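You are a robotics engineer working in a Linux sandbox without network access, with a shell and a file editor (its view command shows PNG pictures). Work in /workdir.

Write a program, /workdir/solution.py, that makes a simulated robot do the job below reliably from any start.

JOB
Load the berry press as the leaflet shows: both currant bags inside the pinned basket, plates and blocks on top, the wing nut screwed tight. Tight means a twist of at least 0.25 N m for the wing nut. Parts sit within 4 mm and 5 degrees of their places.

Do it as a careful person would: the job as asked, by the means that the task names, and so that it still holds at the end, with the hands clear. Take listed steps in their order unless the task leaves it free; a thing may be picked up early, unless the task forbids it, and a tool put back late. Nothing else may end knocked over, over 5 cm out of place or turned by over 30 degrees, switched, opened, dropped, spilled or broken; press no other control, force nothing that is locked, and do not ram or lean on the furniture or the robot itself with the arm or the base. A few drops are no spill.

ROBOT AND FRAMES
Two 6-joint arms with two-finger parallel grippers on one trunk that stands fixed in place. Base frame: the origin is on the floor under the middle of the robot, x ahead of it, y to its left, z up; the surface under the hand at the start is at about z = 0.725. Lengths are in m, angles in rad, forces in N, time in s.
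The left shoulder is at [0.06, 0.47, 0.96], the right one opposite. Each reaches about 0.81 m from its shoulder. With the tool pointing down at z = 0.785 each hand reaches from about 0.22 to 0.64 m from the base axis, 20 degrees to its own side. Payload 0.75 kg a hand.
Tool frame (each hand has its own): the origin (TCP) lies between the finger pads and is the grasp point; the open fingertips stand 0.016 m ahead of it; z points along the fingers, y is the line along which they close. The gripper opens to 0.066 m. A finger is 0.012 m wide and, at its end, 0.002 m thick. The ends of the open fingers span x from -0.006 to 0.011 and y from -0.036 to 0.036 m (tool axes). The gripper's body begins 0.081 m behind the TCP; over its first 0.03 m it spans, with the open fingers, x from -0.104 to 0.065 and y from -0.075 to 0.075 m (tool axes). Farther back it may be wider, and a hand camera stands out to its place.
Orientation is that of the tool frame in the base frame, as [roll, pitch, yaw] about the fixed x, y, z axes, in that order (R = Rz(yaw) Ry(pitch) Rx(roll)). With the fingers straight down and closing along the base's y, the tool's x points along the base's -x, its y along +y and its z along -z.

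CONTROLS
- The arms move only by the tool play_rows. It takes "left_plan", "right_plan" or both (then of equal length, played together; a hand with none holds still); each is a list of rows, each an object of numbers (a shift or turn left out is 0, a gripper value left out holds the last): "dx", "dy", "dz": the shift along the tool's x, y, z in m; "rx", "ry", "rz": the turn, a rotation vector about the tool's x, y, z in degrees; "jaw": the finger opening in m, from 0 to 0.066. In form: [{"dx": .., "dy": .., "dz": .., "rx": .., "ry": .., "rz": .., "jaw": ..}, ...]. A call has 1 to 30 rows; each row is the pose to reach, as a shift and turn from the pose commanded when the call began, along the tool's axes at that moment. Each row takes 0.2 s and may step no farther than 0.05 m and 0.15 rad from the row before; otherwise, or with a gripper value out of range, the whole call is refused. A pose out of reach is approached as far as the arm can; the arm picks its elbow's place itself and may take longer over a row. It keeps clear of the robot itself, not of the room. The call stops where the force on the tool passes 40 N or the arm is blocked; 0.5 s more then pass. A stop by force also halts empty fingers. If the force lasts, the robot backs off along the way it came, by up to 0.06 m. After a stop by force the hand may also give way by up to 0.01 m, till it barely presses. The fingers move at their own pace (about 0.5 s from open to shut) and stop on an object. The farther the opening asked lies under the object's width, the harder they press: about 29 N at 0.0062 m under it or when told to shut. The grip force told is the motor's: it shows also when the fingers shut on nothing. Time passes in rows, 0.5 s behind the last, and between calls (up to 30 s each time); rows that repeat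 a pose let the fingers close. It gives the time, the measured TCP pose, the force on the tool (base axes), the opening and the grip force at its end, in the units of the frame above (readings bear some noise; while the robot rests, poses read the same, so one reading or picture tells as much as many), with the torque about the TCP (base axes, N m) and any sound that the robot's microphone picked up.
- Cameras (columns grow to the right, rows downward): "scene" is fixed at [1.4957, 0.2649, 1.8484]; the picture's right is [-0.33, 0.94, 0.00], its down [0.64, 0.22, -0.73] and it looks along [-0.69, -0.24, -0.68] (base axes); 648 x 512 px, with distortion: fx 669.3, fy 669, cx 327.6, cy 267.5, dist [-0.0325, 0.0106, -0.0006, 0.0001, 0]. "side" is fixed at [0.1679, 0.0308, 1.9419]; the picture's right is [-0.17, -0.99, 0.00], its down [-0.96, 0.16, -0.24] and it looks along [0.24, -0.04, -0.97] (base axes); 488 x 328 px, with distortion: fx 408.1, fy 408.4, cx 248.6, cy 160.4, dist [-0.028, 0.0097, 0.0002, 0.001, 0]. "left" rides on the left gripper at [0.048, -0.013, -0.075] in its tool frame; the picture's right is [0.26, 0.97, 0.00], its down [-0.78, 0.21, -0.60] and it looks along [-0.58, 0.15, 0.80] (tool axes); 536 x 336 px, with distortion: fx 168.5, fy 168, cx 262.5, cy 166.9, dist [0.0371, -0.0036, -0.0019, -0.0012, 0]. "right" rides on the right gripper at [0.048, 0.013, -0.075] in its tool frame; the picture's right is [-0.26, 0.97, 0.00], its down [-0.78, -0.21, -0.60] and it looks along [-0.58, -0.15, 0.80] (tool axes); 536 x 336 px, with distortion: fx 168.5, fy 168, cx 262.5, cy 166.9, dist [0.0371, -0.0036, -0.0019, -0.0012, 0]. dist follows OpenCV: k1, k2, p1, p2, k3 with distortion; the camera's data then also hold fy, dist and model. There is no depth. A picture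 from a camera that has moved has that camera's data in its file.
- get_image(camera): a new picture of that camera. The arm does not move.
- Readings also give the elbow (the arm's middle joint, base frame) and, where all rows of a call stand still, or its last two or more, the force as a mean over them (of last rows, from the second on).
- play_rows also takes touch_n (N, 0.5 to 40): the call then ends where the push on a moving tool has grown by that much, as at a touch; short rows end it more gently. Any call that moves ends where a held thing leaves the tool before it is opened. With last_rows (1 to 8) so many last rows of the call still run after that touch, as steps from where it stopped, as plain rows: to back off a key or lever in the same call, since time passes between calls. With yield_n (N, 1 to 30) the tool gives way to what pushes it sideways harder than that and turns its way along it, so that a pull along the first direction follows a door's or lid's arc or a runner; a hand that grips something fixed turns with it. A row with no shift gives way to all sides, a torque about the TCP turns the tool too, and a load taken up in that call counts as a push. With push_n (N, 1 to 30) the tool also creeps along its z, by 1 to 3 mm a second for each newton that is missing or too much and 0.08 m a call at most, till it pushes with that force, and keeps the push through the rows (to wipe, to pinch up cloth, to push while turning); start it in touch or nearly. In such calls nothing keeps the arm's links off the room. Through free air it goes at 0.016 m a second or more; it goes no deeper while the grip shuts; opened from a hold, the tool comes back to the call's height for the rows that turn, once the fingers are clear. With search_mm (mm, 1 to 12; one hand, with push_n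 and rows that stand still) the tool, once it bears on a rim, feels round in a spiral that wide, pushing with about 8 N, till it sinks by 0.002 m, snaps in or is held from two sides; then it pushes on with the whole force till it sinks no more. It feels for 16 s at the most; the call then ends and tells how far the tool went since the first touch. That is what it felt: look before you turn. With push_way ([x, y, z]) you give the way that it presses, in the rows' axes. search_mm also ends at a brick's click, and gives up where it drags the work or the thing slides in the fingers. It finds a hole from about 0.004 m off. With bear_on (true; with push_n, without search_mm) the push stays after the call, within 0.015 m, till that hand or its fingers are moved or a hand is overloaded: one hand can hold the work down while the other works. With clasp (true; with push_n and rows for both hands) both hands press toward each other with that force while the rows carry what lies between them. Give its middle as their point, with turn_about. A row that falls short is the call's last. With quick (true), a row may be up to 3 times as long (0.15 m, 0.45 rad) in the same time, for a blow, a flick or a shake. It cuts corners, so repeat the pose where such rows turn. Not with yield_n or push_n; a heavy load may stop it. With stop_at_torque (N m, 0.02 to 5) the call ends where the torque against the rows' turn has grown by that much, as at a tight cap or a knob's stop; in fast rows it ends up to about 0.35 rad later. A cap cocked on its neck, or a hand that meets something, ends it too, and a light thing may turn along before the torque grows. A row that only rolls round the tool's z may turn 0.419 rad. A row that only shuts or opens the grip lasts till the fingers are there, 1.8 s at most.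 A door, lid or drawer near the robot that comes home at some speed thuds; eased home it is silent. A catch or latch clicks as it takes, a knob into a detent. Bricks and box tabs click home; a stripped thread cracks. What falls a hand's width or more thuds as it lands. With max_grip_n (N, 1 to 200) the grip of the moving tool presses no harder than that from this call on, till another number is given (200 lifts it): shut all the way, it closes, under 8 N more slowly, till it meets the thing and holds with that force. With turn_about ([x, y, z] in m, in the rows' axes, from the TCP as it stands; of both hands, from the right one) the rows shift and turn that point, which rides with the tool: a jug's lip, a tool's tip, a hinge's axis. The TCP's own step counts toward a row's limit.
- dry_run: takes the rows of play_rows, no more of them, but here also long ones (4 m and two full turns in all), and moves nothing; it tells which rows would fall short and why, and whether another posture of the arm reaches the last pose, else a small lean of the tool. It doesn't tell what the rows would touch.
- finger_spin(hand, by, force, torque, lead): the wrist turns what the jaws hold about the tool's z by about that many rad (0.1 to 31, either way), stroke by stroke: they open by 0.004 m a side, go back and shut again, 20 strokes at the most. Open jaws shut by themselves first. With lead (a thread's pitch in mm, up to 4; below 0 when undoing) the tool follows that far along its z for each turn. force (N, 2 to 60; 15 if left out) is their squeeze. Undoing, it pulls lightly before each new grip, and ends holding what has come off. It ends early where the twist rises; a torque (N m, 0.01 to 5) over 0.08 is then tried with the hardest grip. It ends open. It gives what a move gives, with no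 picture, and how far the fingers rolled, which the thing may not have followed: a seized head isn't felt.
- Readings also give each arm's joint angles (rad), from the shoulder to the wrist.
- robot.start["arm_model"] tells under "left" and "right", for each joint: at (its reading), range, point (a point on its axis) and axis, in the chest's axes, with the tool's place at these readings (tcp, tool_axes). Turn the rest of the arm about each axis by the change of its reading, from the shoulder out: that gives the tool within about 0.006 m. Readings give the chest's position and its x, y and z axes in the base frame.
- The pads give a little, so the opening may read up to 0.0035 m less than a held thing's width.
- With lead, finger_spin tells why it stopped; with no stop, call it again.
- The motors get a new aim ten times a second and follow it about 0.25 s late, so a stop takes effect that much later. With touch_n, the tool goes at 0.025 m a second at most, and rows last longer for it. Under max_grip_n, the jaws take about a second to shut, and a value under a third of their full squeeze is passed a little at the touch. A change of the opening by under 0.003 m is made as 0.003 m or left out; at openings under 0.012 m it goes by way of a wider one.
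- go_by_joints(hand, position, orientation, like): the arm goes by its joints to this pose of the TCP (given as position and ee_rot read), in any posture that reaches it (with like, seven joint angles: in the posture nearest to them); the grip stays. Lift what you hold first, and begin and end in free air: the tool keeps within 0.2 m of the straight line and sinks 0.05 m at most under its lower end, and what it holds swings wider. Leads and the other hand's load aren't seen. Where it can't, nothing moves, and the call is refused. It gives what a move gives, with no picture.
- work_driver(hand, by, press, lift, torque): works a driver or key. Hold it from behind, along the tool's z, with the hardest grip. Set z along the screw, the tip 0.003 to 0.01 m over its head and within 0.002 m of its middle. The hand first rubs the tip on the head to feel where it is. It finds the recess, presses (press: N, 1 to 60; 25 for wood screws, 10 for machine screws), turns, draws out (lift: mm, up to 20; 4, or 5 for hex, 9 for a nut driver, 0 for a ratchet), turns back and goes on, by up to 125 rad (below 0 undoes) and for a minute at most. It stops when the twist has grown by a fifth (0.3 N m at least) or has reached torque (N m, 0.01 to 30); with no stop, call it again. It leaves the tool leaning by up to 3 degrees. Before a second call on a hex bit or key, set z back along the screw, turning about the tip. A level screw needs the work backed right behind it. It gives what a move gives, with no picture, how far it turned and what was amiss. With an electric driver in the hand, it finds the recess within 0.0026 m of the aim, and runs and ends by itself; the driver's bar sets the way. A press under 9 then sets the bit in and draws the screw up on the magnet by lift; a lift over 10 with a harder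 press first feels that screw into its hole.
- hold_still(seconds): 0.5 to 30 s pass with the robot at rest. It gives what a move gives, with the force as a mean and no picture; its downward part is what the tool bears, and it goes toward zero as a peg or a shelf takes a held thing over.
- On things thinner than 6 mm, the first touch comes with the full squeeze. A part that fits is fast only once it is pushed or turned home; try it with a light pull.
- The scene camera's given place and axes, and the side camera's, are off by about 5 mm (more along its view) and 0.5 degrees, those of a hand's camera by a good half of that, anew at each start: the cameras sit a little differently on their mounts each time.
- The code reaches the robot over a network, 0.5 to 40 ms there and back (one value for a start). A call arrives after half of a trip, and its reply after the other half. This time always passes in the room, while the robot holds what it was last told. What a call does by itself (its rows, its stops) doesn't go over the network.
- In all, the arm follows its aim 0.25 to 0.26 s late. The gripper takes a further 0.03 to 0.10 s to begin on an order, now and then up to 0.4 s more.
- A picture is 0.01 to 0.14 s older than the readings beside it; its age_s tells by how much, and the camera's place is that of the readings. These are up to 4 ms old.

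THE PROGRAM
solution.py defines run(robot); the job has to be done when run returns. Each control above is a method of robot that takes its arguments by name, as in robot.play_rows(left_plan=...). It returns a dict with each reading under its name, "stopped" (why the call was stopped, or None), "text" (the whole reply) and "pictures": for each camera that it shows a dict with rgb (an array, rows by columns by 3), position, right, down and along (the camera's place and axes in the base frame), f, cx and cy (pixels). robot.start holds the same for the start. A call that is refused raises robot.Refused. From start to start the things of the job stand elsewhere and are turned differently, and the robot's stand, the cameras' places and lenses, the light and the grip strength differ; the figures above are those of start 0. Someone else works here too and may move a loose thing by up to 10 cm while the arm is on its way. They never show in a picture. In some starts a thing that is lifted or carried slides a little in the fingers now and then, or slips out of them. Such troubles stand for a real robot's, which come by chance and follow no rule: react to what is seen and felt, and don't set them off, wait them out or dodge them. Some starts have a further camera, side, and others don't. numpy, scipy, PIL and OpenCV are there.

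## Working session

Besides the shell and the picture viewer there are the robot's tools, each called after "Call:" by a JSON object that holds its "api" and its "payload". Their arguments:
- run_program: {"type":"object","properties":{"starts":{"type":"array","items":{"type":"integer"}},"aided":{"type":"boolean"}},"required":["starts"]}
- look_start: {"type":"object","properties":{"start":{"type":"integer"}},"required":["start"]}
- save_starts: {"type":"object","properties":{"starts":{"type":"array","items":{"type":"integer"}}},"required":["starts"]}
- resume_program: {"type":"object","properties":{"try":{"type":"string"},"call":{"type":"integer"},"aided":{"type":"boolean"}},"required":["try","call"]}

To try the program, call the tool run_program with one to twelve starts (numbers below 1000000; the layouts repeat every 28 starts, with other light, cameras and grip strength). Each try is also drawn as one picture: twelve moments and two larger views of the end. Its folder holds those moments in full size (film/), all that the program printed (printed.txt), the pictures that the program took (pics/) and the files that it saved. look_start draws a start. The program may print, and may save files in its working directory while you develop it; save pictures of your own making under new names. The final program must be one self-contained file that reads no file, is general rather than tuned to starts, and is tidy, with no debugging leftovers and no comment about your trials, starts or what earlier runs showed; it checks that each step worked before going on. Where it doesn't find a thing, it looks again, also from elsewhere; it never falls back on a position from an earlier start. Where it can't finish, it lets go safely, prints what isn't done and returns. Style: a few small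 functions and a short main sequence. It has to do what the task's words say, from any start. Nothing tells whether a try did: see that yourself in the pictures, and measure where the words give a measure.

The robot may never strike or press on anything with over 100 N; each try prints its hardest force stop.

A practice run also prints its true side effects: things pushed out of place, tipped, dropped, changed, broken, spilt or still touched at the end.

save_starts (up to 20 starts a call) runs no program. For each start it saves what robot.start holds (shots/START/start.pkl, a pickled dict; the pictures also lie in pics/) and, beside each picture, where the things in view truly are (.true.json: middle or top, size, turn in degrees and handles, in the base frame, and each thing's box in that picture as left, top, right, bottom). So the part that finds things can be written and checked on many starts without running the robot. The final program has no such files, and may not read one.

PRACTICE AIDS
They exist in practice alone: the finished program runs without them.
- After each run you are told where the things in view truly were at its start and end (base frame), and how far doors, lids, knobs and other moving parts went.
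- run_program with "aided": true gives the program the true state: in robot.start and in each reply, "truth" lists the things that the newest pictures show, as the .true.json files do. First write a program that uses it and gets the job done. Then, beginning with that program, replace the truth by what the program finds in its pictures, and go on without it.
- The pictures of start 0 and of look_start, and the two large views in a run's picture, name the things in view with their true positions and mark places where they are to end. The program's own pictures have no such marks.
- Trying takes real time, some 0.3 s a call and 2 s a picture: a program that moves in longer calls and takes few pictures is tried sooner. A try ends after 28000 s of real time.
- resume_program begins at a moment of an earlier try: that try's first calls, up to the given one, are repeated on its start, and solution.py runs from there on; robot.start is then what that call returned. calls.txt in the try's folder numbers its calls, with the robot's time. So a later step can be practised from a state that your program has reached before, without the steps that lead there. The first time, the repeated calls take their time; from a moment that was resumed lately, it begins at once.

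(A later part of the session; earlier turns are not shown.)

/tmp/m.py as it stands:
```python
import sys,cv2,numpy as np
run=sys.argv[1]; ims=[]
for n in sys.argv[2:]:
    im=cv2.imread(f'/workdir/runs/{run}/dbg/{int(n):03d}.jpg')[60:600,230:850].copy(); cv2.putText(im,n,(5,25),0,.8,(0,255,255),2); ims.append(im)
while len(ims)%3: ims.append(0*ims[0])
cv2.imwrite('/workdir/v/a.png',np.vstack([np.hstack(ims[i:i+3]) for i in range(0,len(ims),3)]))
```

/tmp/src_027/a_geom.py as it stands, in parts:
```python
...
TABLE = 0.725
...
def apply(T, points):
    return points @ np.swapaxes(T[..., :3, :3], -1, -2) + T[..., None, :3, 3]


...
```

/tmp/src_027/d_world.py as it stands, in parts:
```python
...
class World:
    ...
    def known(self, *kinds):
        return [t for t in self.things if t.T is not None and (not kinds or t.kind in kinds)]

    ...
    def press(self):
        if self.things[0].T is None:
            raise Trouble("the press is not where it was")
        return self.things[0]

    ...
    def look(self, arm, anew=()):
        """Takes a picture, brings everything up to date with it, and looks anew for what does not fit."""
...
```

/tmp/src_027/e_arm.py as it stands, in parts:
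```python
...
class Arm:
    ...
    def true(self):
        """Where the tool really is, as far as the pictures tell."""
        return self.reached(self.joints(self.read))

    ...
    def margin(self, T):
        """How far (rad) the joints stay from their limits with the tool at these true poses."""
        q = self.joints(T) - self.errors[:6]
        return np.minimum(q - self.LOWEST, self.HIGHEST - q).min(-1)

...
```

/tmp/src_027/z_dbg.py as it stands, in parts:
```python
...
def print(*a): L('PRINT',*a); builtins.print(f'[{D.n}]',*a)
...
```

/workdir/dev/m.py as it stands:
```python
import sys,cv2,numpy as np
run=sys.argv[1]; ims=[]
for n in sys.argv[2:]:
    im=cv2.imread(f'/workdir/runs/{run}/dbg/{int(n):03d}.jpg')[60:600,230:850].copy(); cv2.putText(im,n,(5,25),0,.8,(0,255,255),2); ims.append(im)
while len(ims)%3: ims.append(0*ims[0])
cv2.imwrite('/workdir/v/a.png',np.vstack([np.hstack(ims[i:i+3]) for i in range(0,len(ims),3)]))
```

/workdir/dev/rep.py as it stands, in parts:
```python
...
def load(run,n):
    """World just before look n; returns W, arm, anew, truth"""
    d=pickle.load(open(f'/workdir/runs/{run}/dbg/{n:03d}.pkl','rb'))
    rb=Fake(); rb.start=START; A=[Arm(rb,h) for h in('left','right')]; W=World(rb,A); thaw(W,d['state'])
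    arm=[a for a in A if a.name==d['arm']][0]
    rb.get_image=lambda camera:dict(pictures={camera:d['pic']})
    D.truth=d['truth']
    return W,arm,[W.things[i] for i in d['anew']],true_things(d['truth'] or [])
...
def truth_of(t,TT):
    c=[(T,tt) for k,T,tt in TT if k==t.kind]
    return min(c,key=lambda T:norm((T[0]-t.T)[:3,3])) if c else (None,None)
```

View /workdir/v/a.png

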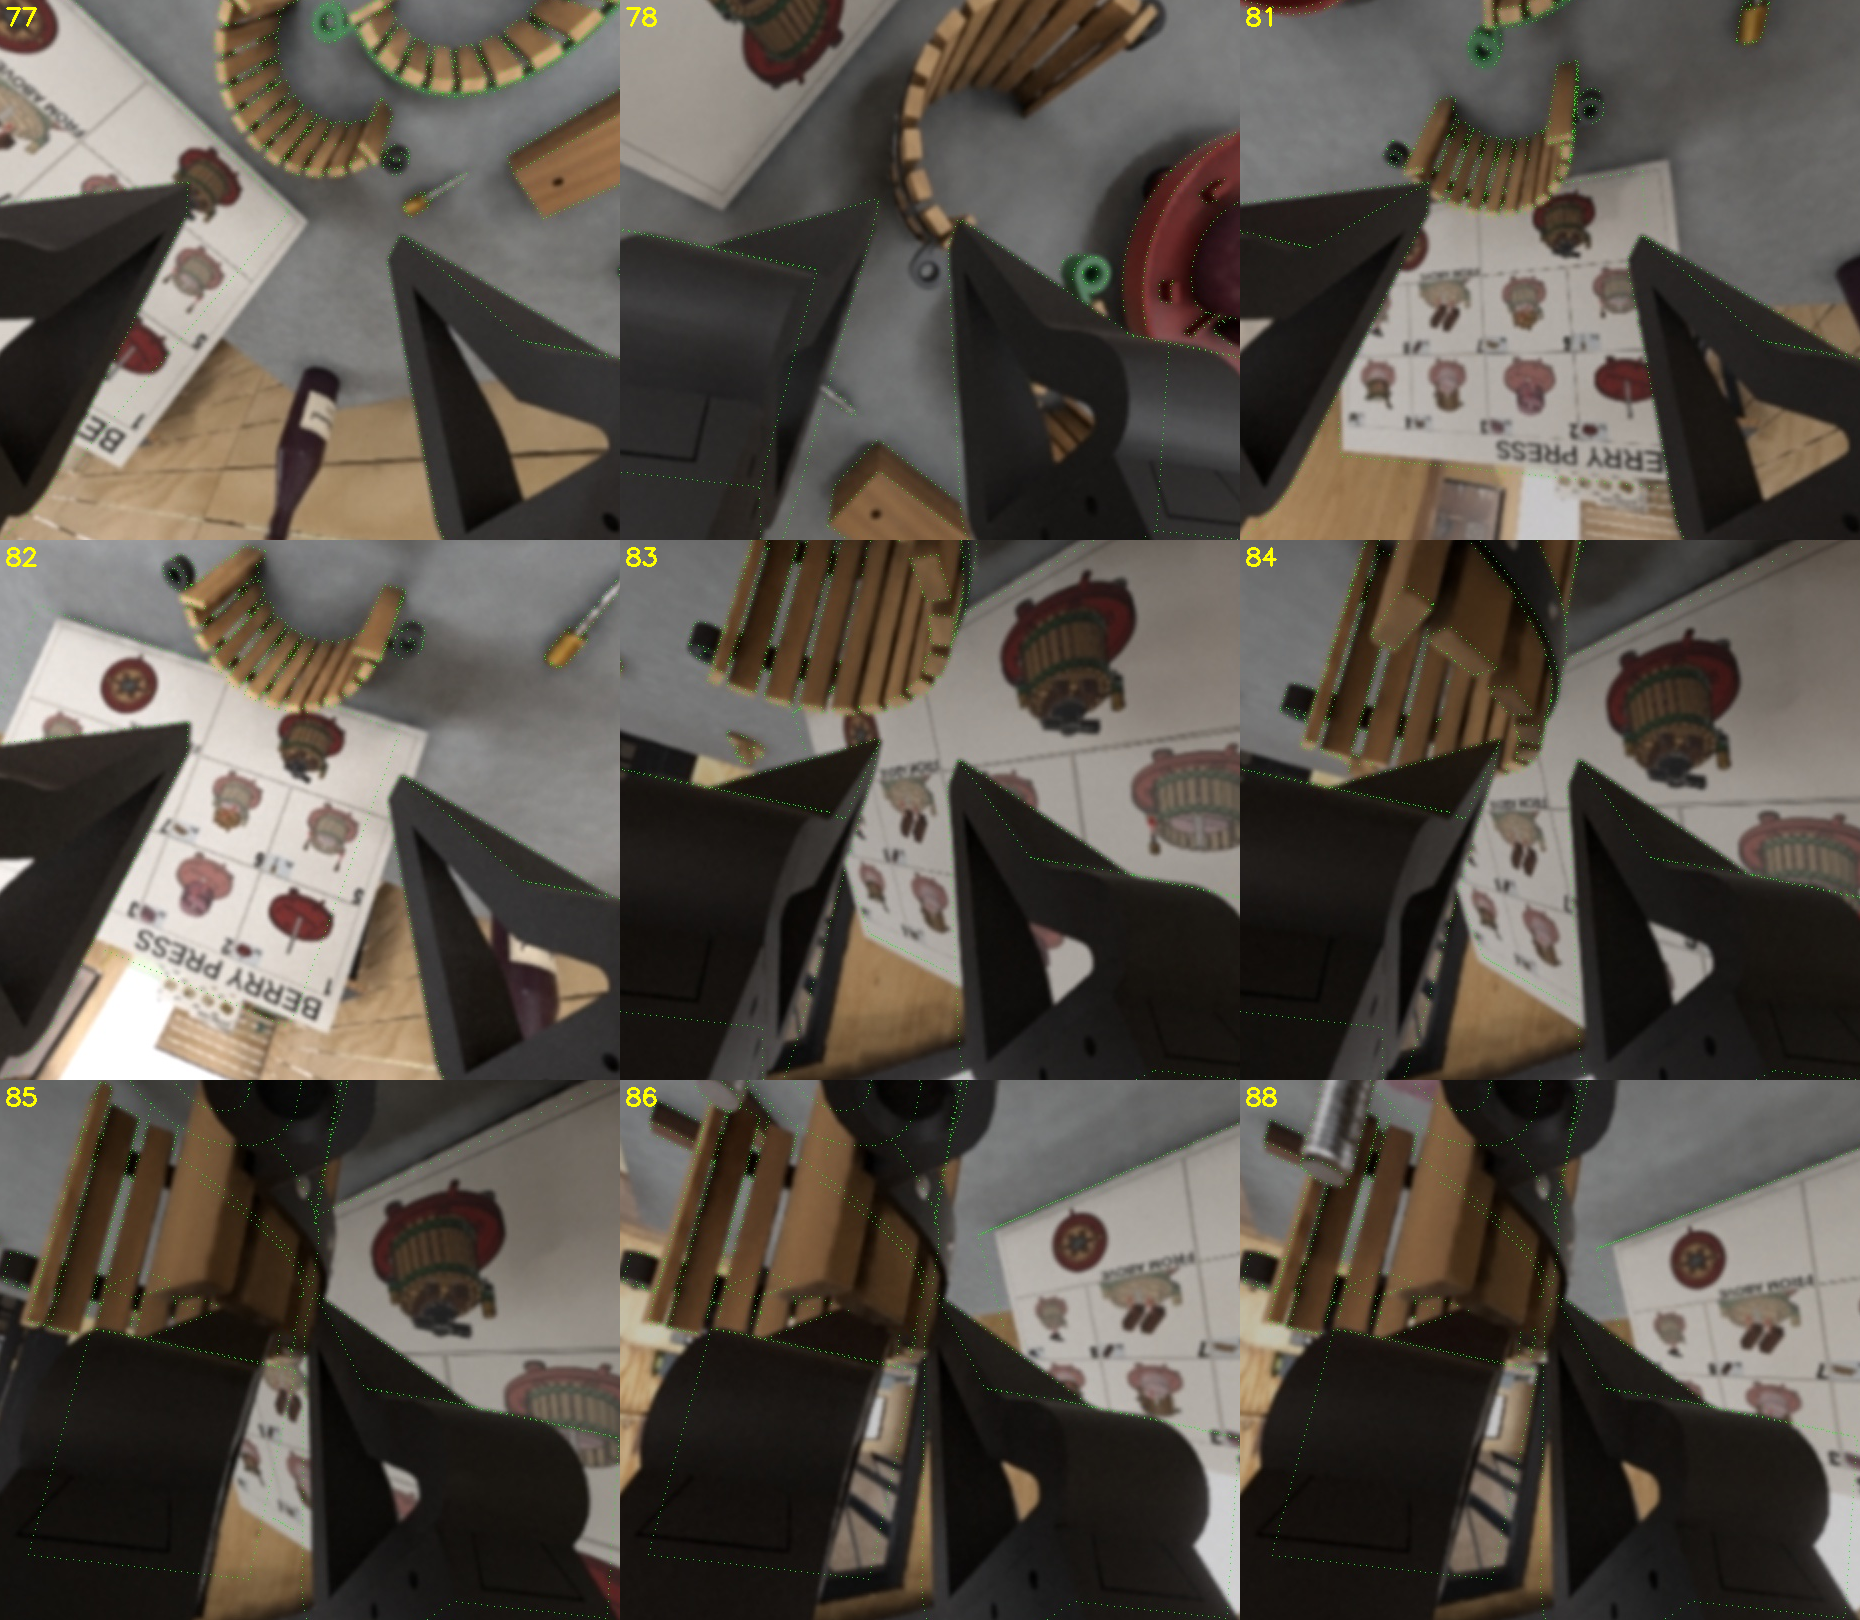

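```bash
cd /workdir; cat > /tmp/t1.py <<'EOF'
from rep import *
run='027_start168'
for n in (83,84,85,86,88,89,91,94,129,130,135,136):
    W,arm,anew,TT=load(run,n); W.look(arm); t=W.known('black')[0]; T,tt=truth_of(t,TT)
    print(n,'est',(t.T[:3,3]*1000).round(1),Rotation.from_matrix(t.T[:3,:3]).as_euler('xyz',degrees=True).round(1),'true',(T[:3,3]*1000).round(1),tt['yaw'],tt.get('tilt'),tt['size'],t.fit, 'margin',arm.margin(arm.true).round(2))
EOF
./py /tmp/t1.py; awk '$1>=208&&$1<=240' runs/027_start168/forces.txt | tr '\n' ';'
```

```text
83 est [616.4  63.7 725. ] [ -0.    0.  -88.3] true [617.   66.1 725. ] -88.0 0 [0.171, 0.074, 0.1] 0.4999974633896 margin 0.16
84 est [616.4  63.8 725. ] [ -0.    0.  -88.2] true [617.   66.1 725. ] -88.0 0 [0.171, 0.074, 0.1] 0.3989751333684759 margin 0.17
85 est [604.7  69.7 743.7] [ -2.2   1.4 -92.1] true [611.1  74.4 743. ] -95.0 1 [0.171, 0.074, 0.1] 0.19614939910277826 margin 0.19
86 est [429.9 -15.6 862.1] [ -0.5   0.4 -98.5] true [434.6 -12.4 862. ] -102.0 1 [0.171, 0.074, 0.1] 0.1838190942005704 margin 0.32
88 est [428.1 -15.6 838.9] [ -0.1   0.3 -98.4] true [432.6 -12.4 839. ] -102.0 1 [0.171, 0.074, 0.1] 0.16395384364367271 margin 0.25
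89 est [429.5 -15.6 828.3] [  0.1   0.  -99.4] true [433.6 -13.4 828. ] -102.0 1 [0.171, 0.074, 0.1] 0.19451565829264142 margin 0.21
91 est [432.5 -22.2 822.1] [ -2.1  -3.9 -98. ] true [438.5 -13.8 821. ] -101.0 6 [0.171, 0.074, 0.1] 0.15004059525113173 margin 0.11
94 est [439.  -24.  824.3] [  6.   -2.2 -97. ] true [436.2 -19.7 826. ] -97.0 6 [0.171, 0.074, 0.1] 0.2964834252009188 margin 0.24
129 est [557.2 329.6 750.2] [ -0.6   0.9 -29.4] true [555.9 332.4 750. ] -29.0 1 [0.171, 0.074, 0.1] 0.46788861416360794 margin 0.31
130 est [420.4  -9.2 861.6] [ -0.7   0.8 -99.1] true [420.3  -7.8 861. ] -99.0 1 [0.171, 0.074, 0.1] 0.3776540735445302 margin 0.02
135 est [430.7 -18.8 830.7] [  0.8  -0.7 -98.8] true [429.3 -16.8 831. ] -99.0 1 [0.171, 0.074, 0.1] 0.35676882926589526 margin 0.11
136 est [428.  -33.1 816.8] [  2.6  -9.3 -98.6] true [427.3 -22.8 817. ] -99.0 10 [0.171, 0.074, 0.1] 0.371963345075636 margin 0.12
209 81 [-16  11  -3];211 82 [-13   5   2];213 83 [ 4 -2  3];215 84 [ 4 -1  4];216 84 [-6  5  5];217 84 [-1  0 -7];219 85 [ 0  0 -7];221 86 [ 2 -2  2];223 87 [3 0 3];225 88 [2 2 7];227 89 [ 8 -3 -1];228 89 [ 7 -3 -2];230 90 [ 5  0 11];232 91 [-6  9 10];233 91 [ 8 -4  1];235 92 [-2  1 -6];237 93 [-10   8   0];239 94 [-10   8  -1];
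```

```bash
cd /workdir; ./lg 027_start175 15 100 | cut -c1-200
```

```text
 15 r [469 -85 277] w65.9
>> drag c33 (array([390., 0.]), array([457.46, -19.37]))
>> take c33 press left cost 0.0 seat None contact [-96.49 17.16 43. ] toolz [0.0, 0.0, -1.0] spare 0.016 rough False
 16 l [361 9 103] w20.0
 17 l [364 10 71] w20.0 
 18 l [359 20 51] w5.1 
 19 l [343 31 52] w5.4 
 20 l [325 39 53] w5.4 
 21 l [307 39 53] w5.1
 22 l [302 26 51] w4.3
>> let_go c52 
>> install c54 
>> fetch_press c54 
 23 l [372 17 282] w65.9
>> orient c57 
 24 l [306 8 254] w65.9
 press (-2.0 -0.7 0.5 -0.0 0.0 0.4)
 25 r [ 547 -301 206] w65.9
>> take c62 bag right cost 1.3 seat (0, 0) contact [-18. 29.53 58. ] toolz [0.34, 0.03, -0.94] spare 0.016 rough False
 26 r [ 533 -283 119] w59.1
 27 r [ 534 -282 85] w59.1
 28 r [ 535 -283 89] w43.2 *bag:.44 hand (-0.7 -1.4 -1.5 0.4 0.1 0.0)
>> lower c70 
 29 r [380 55 189] w43.2 *bag:.21 hand (-8.5 -2.3 -2.1 1.0 -6.0 0.9) goal (6.3 13.5 90.3 -0.1 -5.9 -1.9)
 30 r [376 48 191] w43.2 *bag:.19 hand (-8.5 -2.3 -2.1 1.0 -6.0 0.9) goal (-3.9 6.9 90.0 -0.1 0.4 -0.3)
 31 r [376 48 185] w43.2 *bag:.19 hand (-8.5 -2.3 -2.1 1.0 -6.0 0.9) goal (-3.9 6.4 84.6 -0.5 0.4 -0.1)
 32 r [379 43 125] w43.2 *bag:.17 hand (-8.5 -2.3 -2.1 1.0 -6.0 0.9) goal (-0.6 2.6 24.5 -0.3 0.2 0.3)
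 33 r [381 43 122] w42.9 *bag:.21 hand (-8.5 -2.3 -2.1 1.0 -6.0 0.9) goal (2.3 3.7 21.6 0.6 -0.6 0.1)
 34 r [384 43 121] w42.9 *bag:.25 hand (-9.5 -2.3 -0.7 0.8 -6.6 0.6) goal (6.8 4.3 19.0 1.2 -1.4 0.5)
 35 r [382 42 121] w42.9 *bag:.25 hand (-9.5 -2.3 -0.7 0.8 -6.6 0.6) goal (3.0 2.4 18.4 0.7 -0.4 -0.1)
 36 r [382 42 120] w42.9 *bag:.25 hand (-9.6 -2.3 -0.7 0.8 -6.6 0.6) goal (3.0 2.6 18.2 0.6 -0.3 0.2)
 37 r [381 41 119] w42.9 *bag:.19 hand (-9.6 -2.3 -0.7 0.8 -6.6 0.6) goal (2.2 1.0 17.1 0.1 -0.4 0.1)
 38 r [382 43 117] w43.2 *bag:.23 hand (-7.8 -3.6 -1.0 1.6 -4.6 -0.1) goal (2.3 2.5 14.6 -0.2 0.9 0.8)
 39 r [382 44 117] w43.2 *bag:.16 hand (-7.8 -3.6 -1.0 1.6 -4.6 -0.1) goal (3.7 5.8 14.6 1.5 -0.9 0.3)
 40 r [378 40 118] w43.2 *bag:.23 hand (-7.7 -4.7 -1.5 2.5 -3.7 -0.8) goal (-1.6 -1.6 16.1 -1.4 1.3 0.4)
 41 r [377 39 118] w43.2 *bag:.22 hand (-7.7 -4.7 -1.5 2.5 -3.7 -0.8) goal (-1.8 -1.6 16.0 -0.7 0.3 0.4)
 42 r [379 39 118] w43.2 *bag:.22 hand (-7.7 -4.7 -1.5 2.5 -3.7 -0.8) goal (-0.4 -1.5 15.9 -0.4 0.2 0.1)
 43 r [382 44 117] w43.2 *bag:.16 hand (-7.7 -4.7 -1.5 2.5 -3.7 -0.8) goal (4.3 5.0 14.8 1.3 -1.1 0.1)
 44 r [377 38 119] w43.2 *bag:.22 hand (-7.4 -5.7 -1.9 3.2 -2.7 -1.5) goal (-2.8 -3.6 17.0 -1.3 1.5 0.3)
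 45 r [377 40 119] w43.2 *bag:.21 hand (-7.4 -5.7 -1.9 3.2 -2.7 -1.5) goal (-1.7 -0.9 16.8 -0.3 0.2 0.1)
 46 r [380 39 122] w43.2 *bag:.21 hand (-7.4 -5.7 -1.9 3.2 -2.7 -1.5) goal (0.3 -1.4 20.3 -0.3 0.2 -0.3)
 47 r [381 45 116] w43.2 *bag:.17 hand (-7.4 -5.7 -1.9 3.2 -2.7 -1.5) goal (3.8 6.4 14.1 1.6 -1.1 -0.0)
PRINT Trying again: the bag does not go down into its place
>> recover c112 
>> lower c112 
 48 r [ 431 -155 96] w42.4 *bag:.08 hand (-9.8 -5.9 -2.1 3.4 -4.3 -1.0) goal (-2.3 -1.8 28.0 -0.7 1.5 -0.8)
 49 r [ 439 -155 85] w41.8 *bag:.06 hand (-12.3 -5.7 -2.4 3.3 -6.0 -0.7) goal (5.5 -1.6 17.7 -0.2 0.7 -0.6)
 50 r [ 440 -152 77] w41.0 *bag:.08 hand (-14.0 -6.0 -2.1 3.6 -7.1 -1.0) goal (7.5 3.7 9.8 1.6 -0.2 -0.3)
 51 r [ 438 -150 74] w41.3 *bag:.10 hand (-17.1 -6.3 -3.1 4.3 -9.3 -1.2) goal (2.7 5.2 7.7 1.6 1.3 -0.3)
 52 r [ 433 -152 78] w41.3 *bag:.12 hand (-19.3 -6.5 -4.2 4.4 -11.0 -1.3) goal (-1.9 1.9 11.7 0.2 1.5 -0.0)
 53 r [ 432 -152 79] w41.3 *bag:.10 hand (-19.3 -6.5 -4.2 4.4 -11.0 -1.3) goal (-1.4 1.6 11.7 -0.1 0.1 -0.1)
 54 r [ 436 -149 73] w41.0 *bag:.10 hand (-20.0 -7.7 -5.4 5.4 -11.4 -1.3) goal (3.3 7.3 7.8 2.1 -0.4 -0.3)
 55 r [ 434 -153 78] w41.0 *bag:.09 hand (-22.6 -7.6 -6.5 5.5 -13.0 -1.4) goal (-1.8 0.7 12.6 0.1 1.3 -0.1)
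 56 r [ 433 -153 78] w41.0 *bag:.09 hand (-22.6 -7.6 -6.5 5.5 -13.0 -1.4) goal (-0.7 0.9 12.2 0.3 -0.3 0.1)
 57 r [ 437 -148 73] w41.3 *bag:.09 hand (-22.6 -7.6 -6.5 5.5 -13.0 -1.4) goal (3.6 6.2 7.8 1.1 -0.7 0.0)
>> let_go c137 
>> install c141 
>> fetch_press c141 
 58 l [369 22 282] w65.9
>> orient c145 
 59 l [314 -13 245] w65.9
 press (-2.3 -1.5 0.5 -0.0 0.0 -1.0)
 60 r [ 424 -144 238] w65.9
 61 r [ 439 -193 233] w65.9
 62 r [ 434 -282 207] w65.9
>> take c154 bag right cost 1.4 seat (1, 0) contact [18. 29.53 58. ] toolz [-0.42, 0.03, -0.91] spare 0.016 rough False
 63 r [ 431 -257 115] w59.1
 64 r [ 433 -257 84] w59.1
 65 r [ 432 -259 89] w42.9 *bag:.47 hand (0.6 -1.6 -2.3 0.1 -0.3 0.0)
>> lower c162 
 66 r [ 376 -115 186] w42.9 *bag:.37 hand (0.6 -1.6 -2.3 0.0 -0.2 0.0) goal (-2.4 -16.2 87.3 -0.6 0.5 -0.1)
 67 r [379 -96 148] w43.2 *bag:.30 hand (0.6 -1.5 -2.3 0.0 -0.2 0.0) goal (2.9 5.2 51.9 1.4 -1.8 1.2)
 68 r [380 -96 147] w43.2 *bag:.27 hand (0.6 -1.5 -2.3 0.0 -0.2 0.0) goal (4.4 5.4 51.4 1.6 -2.1 1.1)
 69 r [381 -96 147] w43.2 *bag:.27 hand (0.6 -1.5 -2.3 0.0 -0.2 0.0) goal (4.8 5.4 51.0 1.7 -2.1 1.1)
 70 r [381 -96 147] w43.2 *bag:.27 hand (0.6 -1.5 -2.3 0.0 -0.2 0.0) goal (5.1 5.5 51.0 1.7 -2.1 1.1)
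 71 r [381 -96 147] w43.2 *bag:.27 hand (0.6 -1.5 -2.3 0.0 -0.2 0.0) goal (5.0 5.4 50.7 1.7 -2.0 1.0)
STOP play_rows stopped in row 7 (right hand): the force on the tool passed its limit at 40 N (the readings are from after the stop); the commanded pose is now the measure
PRINT Trying again: the right arm was stopped: stopped in row 7 (right hand): the force on the tool passed its limit at 40 N (the readings are from after the stop); the c
>> recover c177 
>> lower c177 
 72 r [ 525 -179 82] w43.2 *bag:.22 hand (5.2 -1.4 -2.3 -0.5 3.5 0.4) goal (-4.0 0.3 19.9 2.8 -0.0 -0.7)
 73 r [ 530 -169 71] w43.2 *bag:.25 hand (6.2 -1.0 -1.0 -0.5 6.2 0.1) goal (1.5 9.7 7.4 4.0 -0.8 -0.7)
 74 r [ 530 -173 64] w42.9 *bag:.41 hand (10.4 -1.8 -1.4 0.1 10.3 -0.3) goal (0.7 5.3 0.5 4.3 -0.5 0.1)
>> let_go c186 
>> install c188 
>> fetch_press c188 
 75 r [ 423 -146 243] w65.1
 76 r [371 -72 284] w65.1
>> orient c192 
 77 l [314 -15 246] w65.9
 press (-2.1 -1.5 0.5 0.0 0.0 35.3)
 78 r [ 424 -144 236] w65.1
 79 r [ 508 -146 201] w65.1
>> take c200 bag right cost 1.4 seat (1, 0) contact [18. 29.53 58. ] toolz [-0.42, 0.03, -0.91] spare 0.016 rough False
 80 r [ 525 -165 114] w59.1
 81 r [ 526 -166 84] w59.1
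 82 r [ 530 -165 91] w42.7 *bag:.31 hand (-2.1 -0.0 -1.7 0.4 -1.3 -0.2)
>> lower c209 
 83 r [ 412 -120 188] w42.7 *bag:.33 hand (-2.1 -0.0 -1.7 0.4 -1.3 -0.2) goal (6.6 -14.0 87.3 -0.3 0.0 0.3)
 84 r [ 417 -109 150] w42.4 *bag:.26 hand (5.7 -1.6 -1.6 1.4 3.9 -0.9) goal (8.1 -6.8 47.0 -2.3 1.8 1.0)
 85 r [ 421 -110 145] w42.4 *bag:.15 hand (14.1 -3.0 -3.5 2.4 10.1 -1.1) goal (10.3 -8.9 40.2 -3.1 2.9 0.2)
 86 r [ 417 -111 145] w42.4 *bag:.11 hand (14.1 -3.0 -3.5 2.4 10.1 -1.1) goal (12.2 -5.4 42.4 0.3 -1.7 0.1)
 87 r [ 416 -108 142] w42.7 *bag:.11 hand (12.1 -5.4 -3.0 4.0 8.4 -0.9) goal (13.4 -3.4 40.6 0.4 -3.7 -0.2)
 88 r [ 419 -106 140] w42.4 *bag:.13 hand (9.5 -7.3 -2.2 5.4 6.4 -0.6) goal (16.4 -1.8 39.3 0.5 -3.9 -0.1)
 89 r [ 419 -105 139] w42.7 *bag:.16 hand (7.9 -8.7 -1.2 6.6 5.0 -0.5) goal (17.0 -0.1 38.6 1.0 -5.0 1.0)
 90 r [ 419 -105 139] w42.4 *bag:.16 hand (7.9 -8.7 -1.2 6.6 5.0 -0.5) goal (15.2 -0.3 38.1 0.6 -3.7 2.1)
 91 r [ 419 -105 139] w42.7 *bag:.16 hand (7.9 -8.7 -1.2 6.6 5.0 -0.5) goal (15.0 -0.4 38.0 0.6 -3.6 2.0)
 92 r [ 418 -105 138] w42.9 *bag:.15 hand (7.9 -8.7 -1.2 6.6 5.0 -0.5) goal (14.3 0.1 37.8 1.1 -3.1 1.2)
 93 r [ 418 -105 138] w42.9 *bag:.15 hand (6.9 -10.2 -0.3 7.5 4.0 -1.2) goal (15.6 -0.3 37.3 0.9 -4.2 0.9)
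STOP play_rows stopped in row 9 (right hand): the force on the tool passed its limit at 40 N (the readings are from after the stop); the commanded pose is now the measure
PRINT Trying again: the right arm was stopped: stopped in row 9 (right hand): the force on the tool passed its limit at 40 N (the readings are from after the stop); the c
>> recover c234 
>> lower c234 
 94 r [ 515 -167 87] w42.7 *bag:.18 hand (6.9 -10.2 -0.3 7.5 4.0 -1.2) goal (-9.9 -2.4 19.2 -0.8 1.9 0.1)
 95 r [ 519 -166 90] w42.7 *bag:.19 hand (6.9 -10.2 -0.3 7.5 4.0 -1.2) goal (-5.7 -0.6 22.2 -0.2 1.3 -0.0)
 96 r [ 524 -163 87] w42.7 *bag:.15 hand (12.9 -11.7 -0.6 8.5 8.3 -1.3) goal (-0.8 -1.1 16.3 -3.0 1.8 -1.4)
 97 r [ 529 -162 84] w42.4 *bag:.09 hand (13.5 -13.0 0.5 9.5 8.8 -1.2) goal (9.2 4.4 14.1 0.4 -1.5 -1.5)
 98 r [ 530 -165 83] w42.4 *bag:.09 hand (13.5 -13.0 0.5 9.5 8.8 -1.2) goal (9.1 3.2 13.1 1.4 -0.8 -1.2)
 99 r [ 520 -166 83] w42.4 *bag:.10 hand (13.0 -12.1 1.5 9.3 7.9 -1.3) goal (-4.3 0.7 12.7 0.5 0.5 0.1)
100 r [ 519 -167 84] w42.4 *bag:.11 hand (13.0 -12.1 1.5 9.3 7.9 -1.3) goal (-5.9 -0.6 12.8 -0.2 1.0 0.2)
```

```bash
cd /workdir; cat > dev/cmp.py <<'EOF'
from rep import *
import sys
run,kind=sys.argv[1:3]
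for n in map(int,sys.argv[3:]):
    W,arm,anew,TT=load(run,n); W.look(arm)
    print(n,'tool',((arm.true[:3,3]-[0,0,TABLE])*1000).round(),'press',(W.press.T[:2,3]*1000).round(),[((T[:2,3]*1000).round(),t['yaw']) for k,T,t in TT if k=='press'])
    for t in W.known(kind): print('    est',((apply(t.T,np.array([[0,dict(bag=.0315,black=.027,green=.027,plate=.031).get(kind,0),t.mesh.quads[...,2].max()/2]]))[0]-[0,0,TABLE])*1000).round(1),Rotation.from_matrix(t.T[:3,:3]).as_euler('xyz',degrees=True).round(1),t.fit and round(t.fit,2),'*' if t is arm.load else '')
    for k,T,t in TT:
        if k==kind: print('    tru',((np.array(t['centre'])-[0,0,TABLE])*1000).round(),'yaw',t['yaw'],'tilt',t.get('tilt'))
EOF
./py dev/cmp.py 027_start175 bag 27 28 29 31 33 47 48 51 57 60 66 67; python dev/m.py 027_start175 28 29 33 48 57 60 66 67 76
```

```text
27 tool [ 534. -282.   85.] press [397.   9.] [(array([406., -68.]), -2.0)]
    est [ 421.1 -280.3   34.1] [ 0.   0.  66.4] 0.42 
    est [ 542.3 -299.7   33.9] [  0.   -0.  -76.6] 0.47 
    tru [ 545. -298.   36.] yaw -76.0 tilt 0
    tru [ 424. -279.   36.] yaw 67.0 tilt 0
28 tool [ 535. -283.   89.] press [397.   9.] [(array([406., -68.]), -2.0)]
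    est [ 421.1 -280.5   34.1] [ 0.   0.  66.3] 0.44 
    est [ 539.5 -301.5   55. ] [ -0.9   0.  -77.1] 0.44 *
    tru [ 542. -299.   56.] yaw -76.0 tilt 1
    tru [ 424. -279.   36.] yaw 67.0 tilt 0
29 tool [380.  55. 189.] press [398.   9.] [(array([406., -68.]), -2.0)]
    est [ 421.  -280.8   34.1] [ 0.  -0.  66.6] 0.51 
    est [402.6  54.4 157.8] [ 0.2 -5.9 -4. ] 0.21 *
    tru [406.  56. 160.] yaw -1.0 tilt 17
    tru [ 424. -279.   36.] yaw 67.0 tilt 0
31 tool [376.  48. 185.] press [398.   9.] [(array([406., -68.]), -2.0)]
    est [ 421.  -281.3   34.2] [ 0.1  0.  66.9] 0.57 
    est [395.3  47.5 151.9] [-0.5  0.4 -2.1] 0.19 *
    tru [398.  49. 154.] yaw 0.0 tilt 11
    tru [ 424. -279.   36.] yaw 67.0 tilt 0
33 tool [381.  43. 122.] press [398.   8.] [(array([406., -68.]), -2.0)]
    est [ 420.8 -281.5   34.2] [ 0.  0. 67.] 0.49 
    est [401.2  44.   89.5] [ 0.6 -0.5 -2.2] 0.21 *
    tru [403.  45.  91.] yaw 0.0 tilt 8
    tru [ 424. -279.   36.] yaw 67.0 tilt 0
47 tool [381.  45. 116.] press [398.   7.] [(array([406., -68.]), -2.0)]
    est [ 420.6 -281.7   34.2] [-0.   0.  66.5] 0.29 
    est [403.7  44.7  82.5] [ 1.6 -1.  -3.9] 0.17 *
    tru [401.  46.  86.] yaw -4.0 tilt 0
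    tru [ 424. -279.   36.] yaw 67.0 tilt 0
48 tool [ 431. -155.   96.] press [398.   7.] [(array([406., -68.]), -2.0)]
    est [ 420.8 -281.7   34.2] [ 0.   0.  66.7] 0.44 
    est [ 408.2 -155.8   62.3] [  0.7  -1.5 179.2] 0.08 *
    tru [ 404. -153.  104.] yaw 113.0 tilt 86
    tru [ 424. -279.   36.] yaw 67.0 tilt 0
51 tool [ 438. -150.   74.] press [398.   7.] [(array([406., -68.]), -2.0)]
    est [ 420.9 -281.1   34.2] [ 0.   0.  66.6] 0.4 
    est [ 413.3 -150.2   40.7] [ -1.6  -1.3 179.7] 0.1 *
    tru [ 417. -147.   98.] yaw 22.0 tilt 110
    tru [ 424. -279.   36.] yaw 67.0 tilt 0
57 tool [ 437. -148.   73.] press [398.   7.] [(array([406., -68.]), -2.0)]
    est [ 420.7 -280.5   34.3] [ 0.1  0.  66.5] 0.43 
    est [ 413.2 -148.8   41.1] [  -1.1    0.7 -180. ] 0.09 *
    tru [ 417. -145.   98.] yaw 25.0 tilt 109
    tru [ 424. -279.   36.] yaw 67.0 tilt 0
60 tool [ 424. -144.  238.] press [404. -69.] [(array([406., -68.]), -2.0)]
    est [ 421.1 -280.3   34.3] [ 0.1  0.1 66.5] 0.63 
    tru [ 413. -158.   80.] yaw -76.0 tilt 93
    tru [ 424. -279.   36.] yaw 67.0 tilt 0
66 tool [ 376. -115.  186.] press [405. -69.] [(array([406., -68.]), -2.0)]
    est [ 401.1 -117.2  155.2] [  0.6  -0.5 177.4] 0.37 *
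    tru [ 398. -128.   65.] yaw -91.0 tilt 90
    tru [ 404. -116.  157.] yaw 177.0 tilt 1
67 tool [379. -96. 148.] press [405. -69.] [(array([406., -68.]), -2.0)]
    est [405.7 -97.  118.7] [ -1.5   1.8 178.7] 0.3 *
    tru [ 398. -128.   65.] yaw -91.0 tilt 90
    tru [407. -97. 121.] yaw 179.0 tilt 1
```

View /workdir/v/a.png

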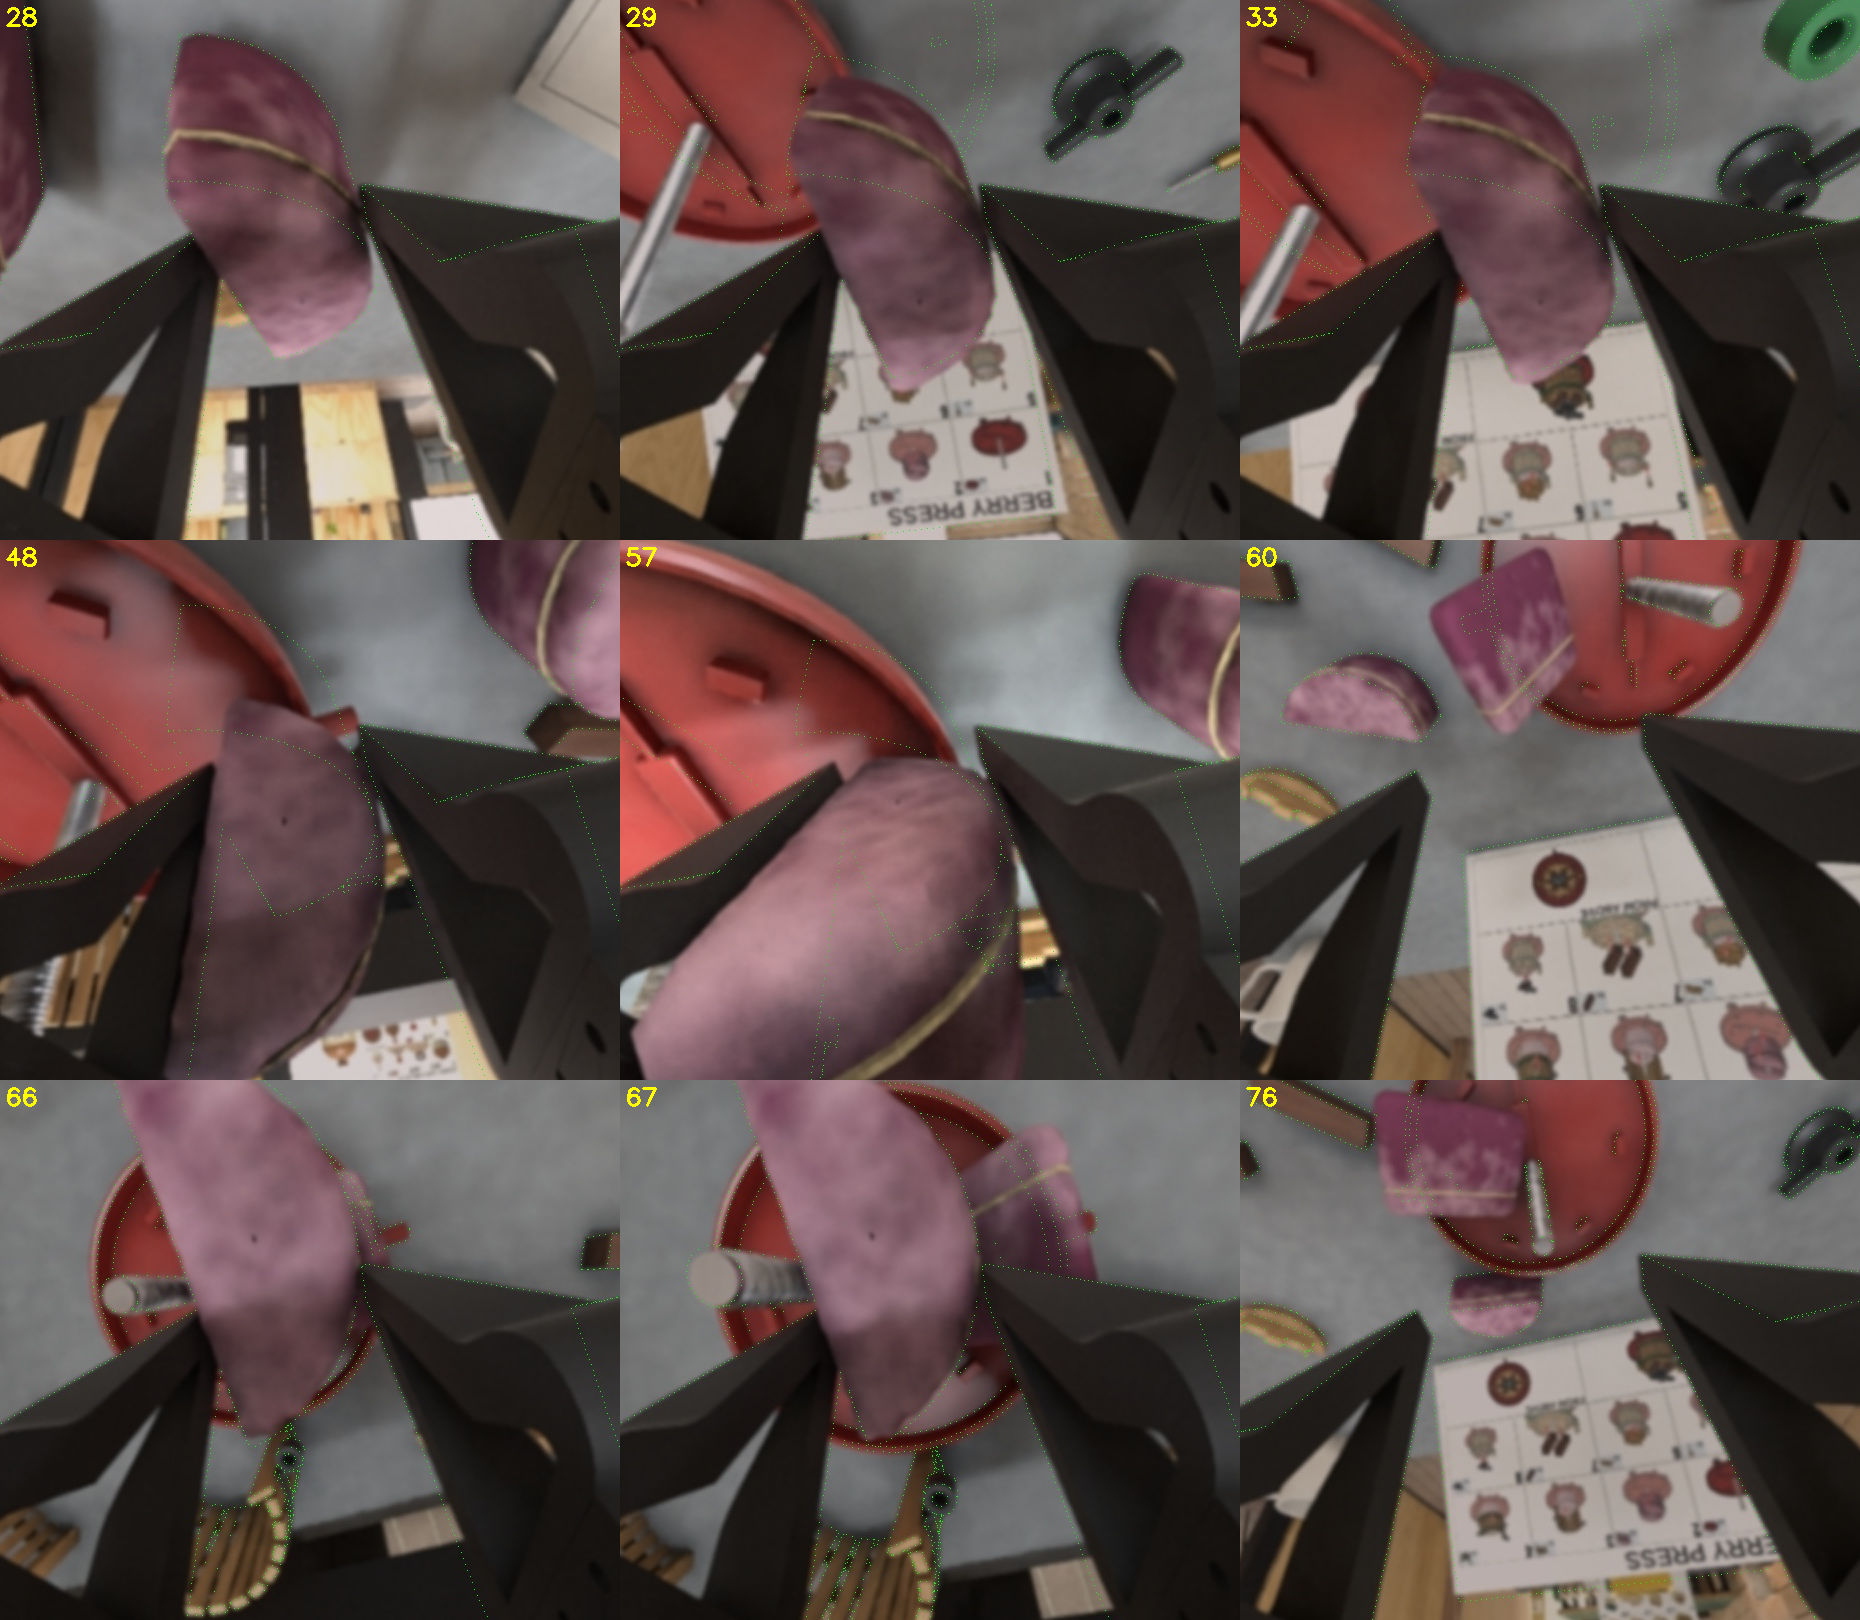

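```bash
cd /workdir; cat > dev/moved.py <<'EOF'
import pickle,glob,sys,re,numpy as np
for run in sorted(glob.glob('/workdir/runs/'+sys.argv[1])):
    log=open(run+'/log.txt').read().split('\n'); ctx={}; last=''; held={}
    for l in log:
        if l.startswith('>>') and l.split()[1] in('take','drag','orient','correction','screw','recover','lower','fetch_press'): last=' '.join(l.split()[1:4])
        m=re.match(r' *(\d+) c\d+ \d+s (.) (\[.*?\])',l)
        if m: ctx[int(m[1])]=(last,m[2],m[3]); held[int(m[1])]='*' in l
    seen=[]; prev=None
    class U(pickle.Unpickler):
        def find_class(s,m,n):
            try: return super().find_class(m,n)
            except Exception: return lambda *a:None
    known={}
    for n in sorted(ctx):
        try: d=U(open(f'{run}/dbg/{n:03d}.pkl','rb')).load()
        except Exception as e: continue
        tr=d['truth'] or []
        tr=tr.get('things',[]) if isinstance(tr,dict) else tr
        cur={}
        for t in tr: cur.setdefault(t['name'],[]).append(np.array(t['centre']))
        for name,cs in cur.items():
            old=known.get(name)
            if old and len(old[1])==len(cs):
                dist=max(min(np.linalg.norm(c-o) for o in old[1]) for c in cs)
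                nm=name.split()[-1] if 'half' not in name else name[:5]
                if dist>.025 and not any(held.get(k) for k in range(old[0],n+1) if any(x in ctx[k][0] or True for x in [''])) and not (name=='berry press' and 'press' in ctx[n][0].split()[-1:] and ctx[n][0].startswith('take') and n>2 and 'take' in ctx[n-2][0] and 'take' in ctx[n-1][0]):
                    print(run[-12:],name,f'{dist*1000:.0f}mm looks',old[0],n,ctx[old[0]],ctx[n])
            if not old or len(cs)>=len(old[1]): known[name]=(n,cs)
EOF
./py dev/moved.py '02[1-7]_*' 2>&1 | cut -c1-200
```

```text
021_start115 currant bag 97mm looks 66 67 ('recover c183', 'r', '[ 635 -269  199]') ('take c187 bag', 'r', '[ 680 -277  110]')
021_start116 black-banded basket half 75mm looks 77 78 ('lower c171', 'l', '[570 221 256]') ('take c192 black', 'l', '[573 248 141]')
021_start118 currant bag 59mm looks 26 27 ('fetch_press c56', 'r', '[ 529 -287  204]') ('take c60 bag', 'r', '[ 518 -314  116]')
021_start118 locking pin 25mm looks 361 362 ('screw c1037', 'r', '[364 -58 223]') ('screw c1037', 'r', '[371 -62 219]')
022_start120 green-banded basket half 75mm looks 77 78 ('lower c153', 'l', '[433 195 263]') ('take c180 green', 'l', '[449 194 145]')
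022_start121 berry press 81mm looks 21 22 ('fetch_press c44', 'r', '[ 507 -112  275]') ('fetch_press c44', 'l', '[346  -4 163]')
022_start128 black-banded basket half 57mm looks 87 88 ('lower c181', 'l', '[584 361 259]') ('take c204 black', 'l', '[626 336 149]')
022_start130 currant bag 70mm looks 38 39 ('take c86 bag', 'r', '[ 356 -228  119]') ('take c86 bag', 'r', '[ 356 -229   86]')
022_start131 currant bag 29mm looks 85 86 ('take c203 bag', 'r', '[ 491 -224   87]') ('recover c209', 'r', '[ 483 -198  182]')
023_start132 locking pin 33mm looks 223 224 ('screw c624', 'l', '[398   7 223]') ('screw c624', 'l', '[397  11 221]')
023_start133 pressing plate 68mm looks 129 130 ('correction c300', 'r', '[ 304 -471  182]') ('take c308 plate', 'r', '[ 284 -487   87]')
023_start133 locking pin 47mm looks 224 225 ('screw c614', 'r', '[400 -34 222]') ('screw c614', 'r', '[407 -38 216]')
023_start135 currant bag 93mm looks 25 26 ('orient c55', 'r', '[ 461 -210  207]') ('take c60 bag', 'r', '[ 447 -230  118]')
023_start136 locking pin 33mm looks 111 112 ('correction c271', 'l', '[343 456 172]') ('take c278 pin', 'l', '[328 453  70]')
023_start136 locking pin 41mm looks 112 113 ('take c278 pin', 'l', '[328 453  70]') ('correction c283', 'r', '[407 -39 248]')
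024_start144 black-banded basket half 94mm looks 83 84 ('correction c206', 'l', '[570 220 258]') ('take c215 black', 'l', '[577 249 143]')
024_start146 black-banded basket half 71mm looks 106 107 ('correction c255', 'l', '[506 179 257]') ('take c261 black', 'l', '[531 206 147]')
024_start148 locking pin 76mm looks 114 115 ('correction c261', 'l', '[326 390 170]') ('take c268 pin', 'l', '[320 398  66]')
024_start148 locking pin 28mm looks 275 276 ('take c758 pin', 'l', '[324 422  38]') ('take c758 pin', 'l', '[326 422  47]')
024_start151 locking pin 77mm looks 99 100 ('correction c234', 'l', '[363 406 169]') ('take c240 pin', 'l', '[353 396  67]')
024_start153 wing nut 90mm looks 78 79 ('correction c179', 'l', '[575 290 165]') ('take c188 pin', 'l', '[567 279  67]')
024_start154 pressing plate 73mm looks 170 171 ('correction c405', 'r', '[ 424 -372  181]') ('take c414 plate', 'r', '[ 409 -353   82]')
026_start158 locking pin 67mm looks 100 101 ('correction c240', 'l', '[584 161 161]') ('take c248 pin', 'l', '[596 122  67]')
026_start159 locking pin 31mm looks 233 234 ('screw c654', 'r', '[397 -11 221]') ('screw c654', 'r', '[402  -8 221]')
026_start164 currant bag 71mm looks 27 28 ('orient c60', 'r', '[ 427 -182  207]') ('take c65 bag', 'r', '[ 435 -193  119]')
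026_start164 locking pin 27mm looks 228 229 ('screw c626', 'l', '[395  35 226]') ('screw c626', 'l', '[391  27 220]')
026_start165 currant bag 96mm looks 35 36 ('correction c77', 'r', '[ 632 -320  199]') ('take c84 bag', 'r', '[ 683 -319  122]')
027_start168 black-banded basket half 52mm looks 77 78 ('correction c189', 'l', '[569 138 250]') ('take c197 black', 'l', '[631 143 145]')
027_start170 green-banded basket half 69mm looks 23 24 ('lower c46', 'r', '[314 107  72]') ('fetch_press c55', 'r', '[ 540 -167  278]')
027_start172 berry press 94mm looks 37 38 ('fetch_press c88', 'r', '[448 -81 281]') ('take c90 press', 'r', '[397  -4 103]')
027_start173 berry press 74mm looks 30 31 ('fetch_press c74', 'r', '[427 -96 282]') ('take c77 press', 'r', '[409   2 106]')
027_start174 berry press 87mm looks 16 17 ('fetch_press c33', 'r', '[ 422 -111  284]') ('take c35 press', 'r', '[373 -60 103]')
027_start175 berry press 77mm looks 24 25 ('orient c57', 'l', '[306   8 254]') ('orient c57', 'r', '[ 547 -301  206]')
027_start177 berry press 96mm looks 47 48 ('fetch_press c109', 'r', '[392 -68 284]') ('orient c111', 'l', '[256 -57 251]')
027_start179 locking pin 97mm looks 102 103 ('correction c248', 'l', '[364 408 170]') ('take c256 pin', 'l', '[353 399  68]')
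```

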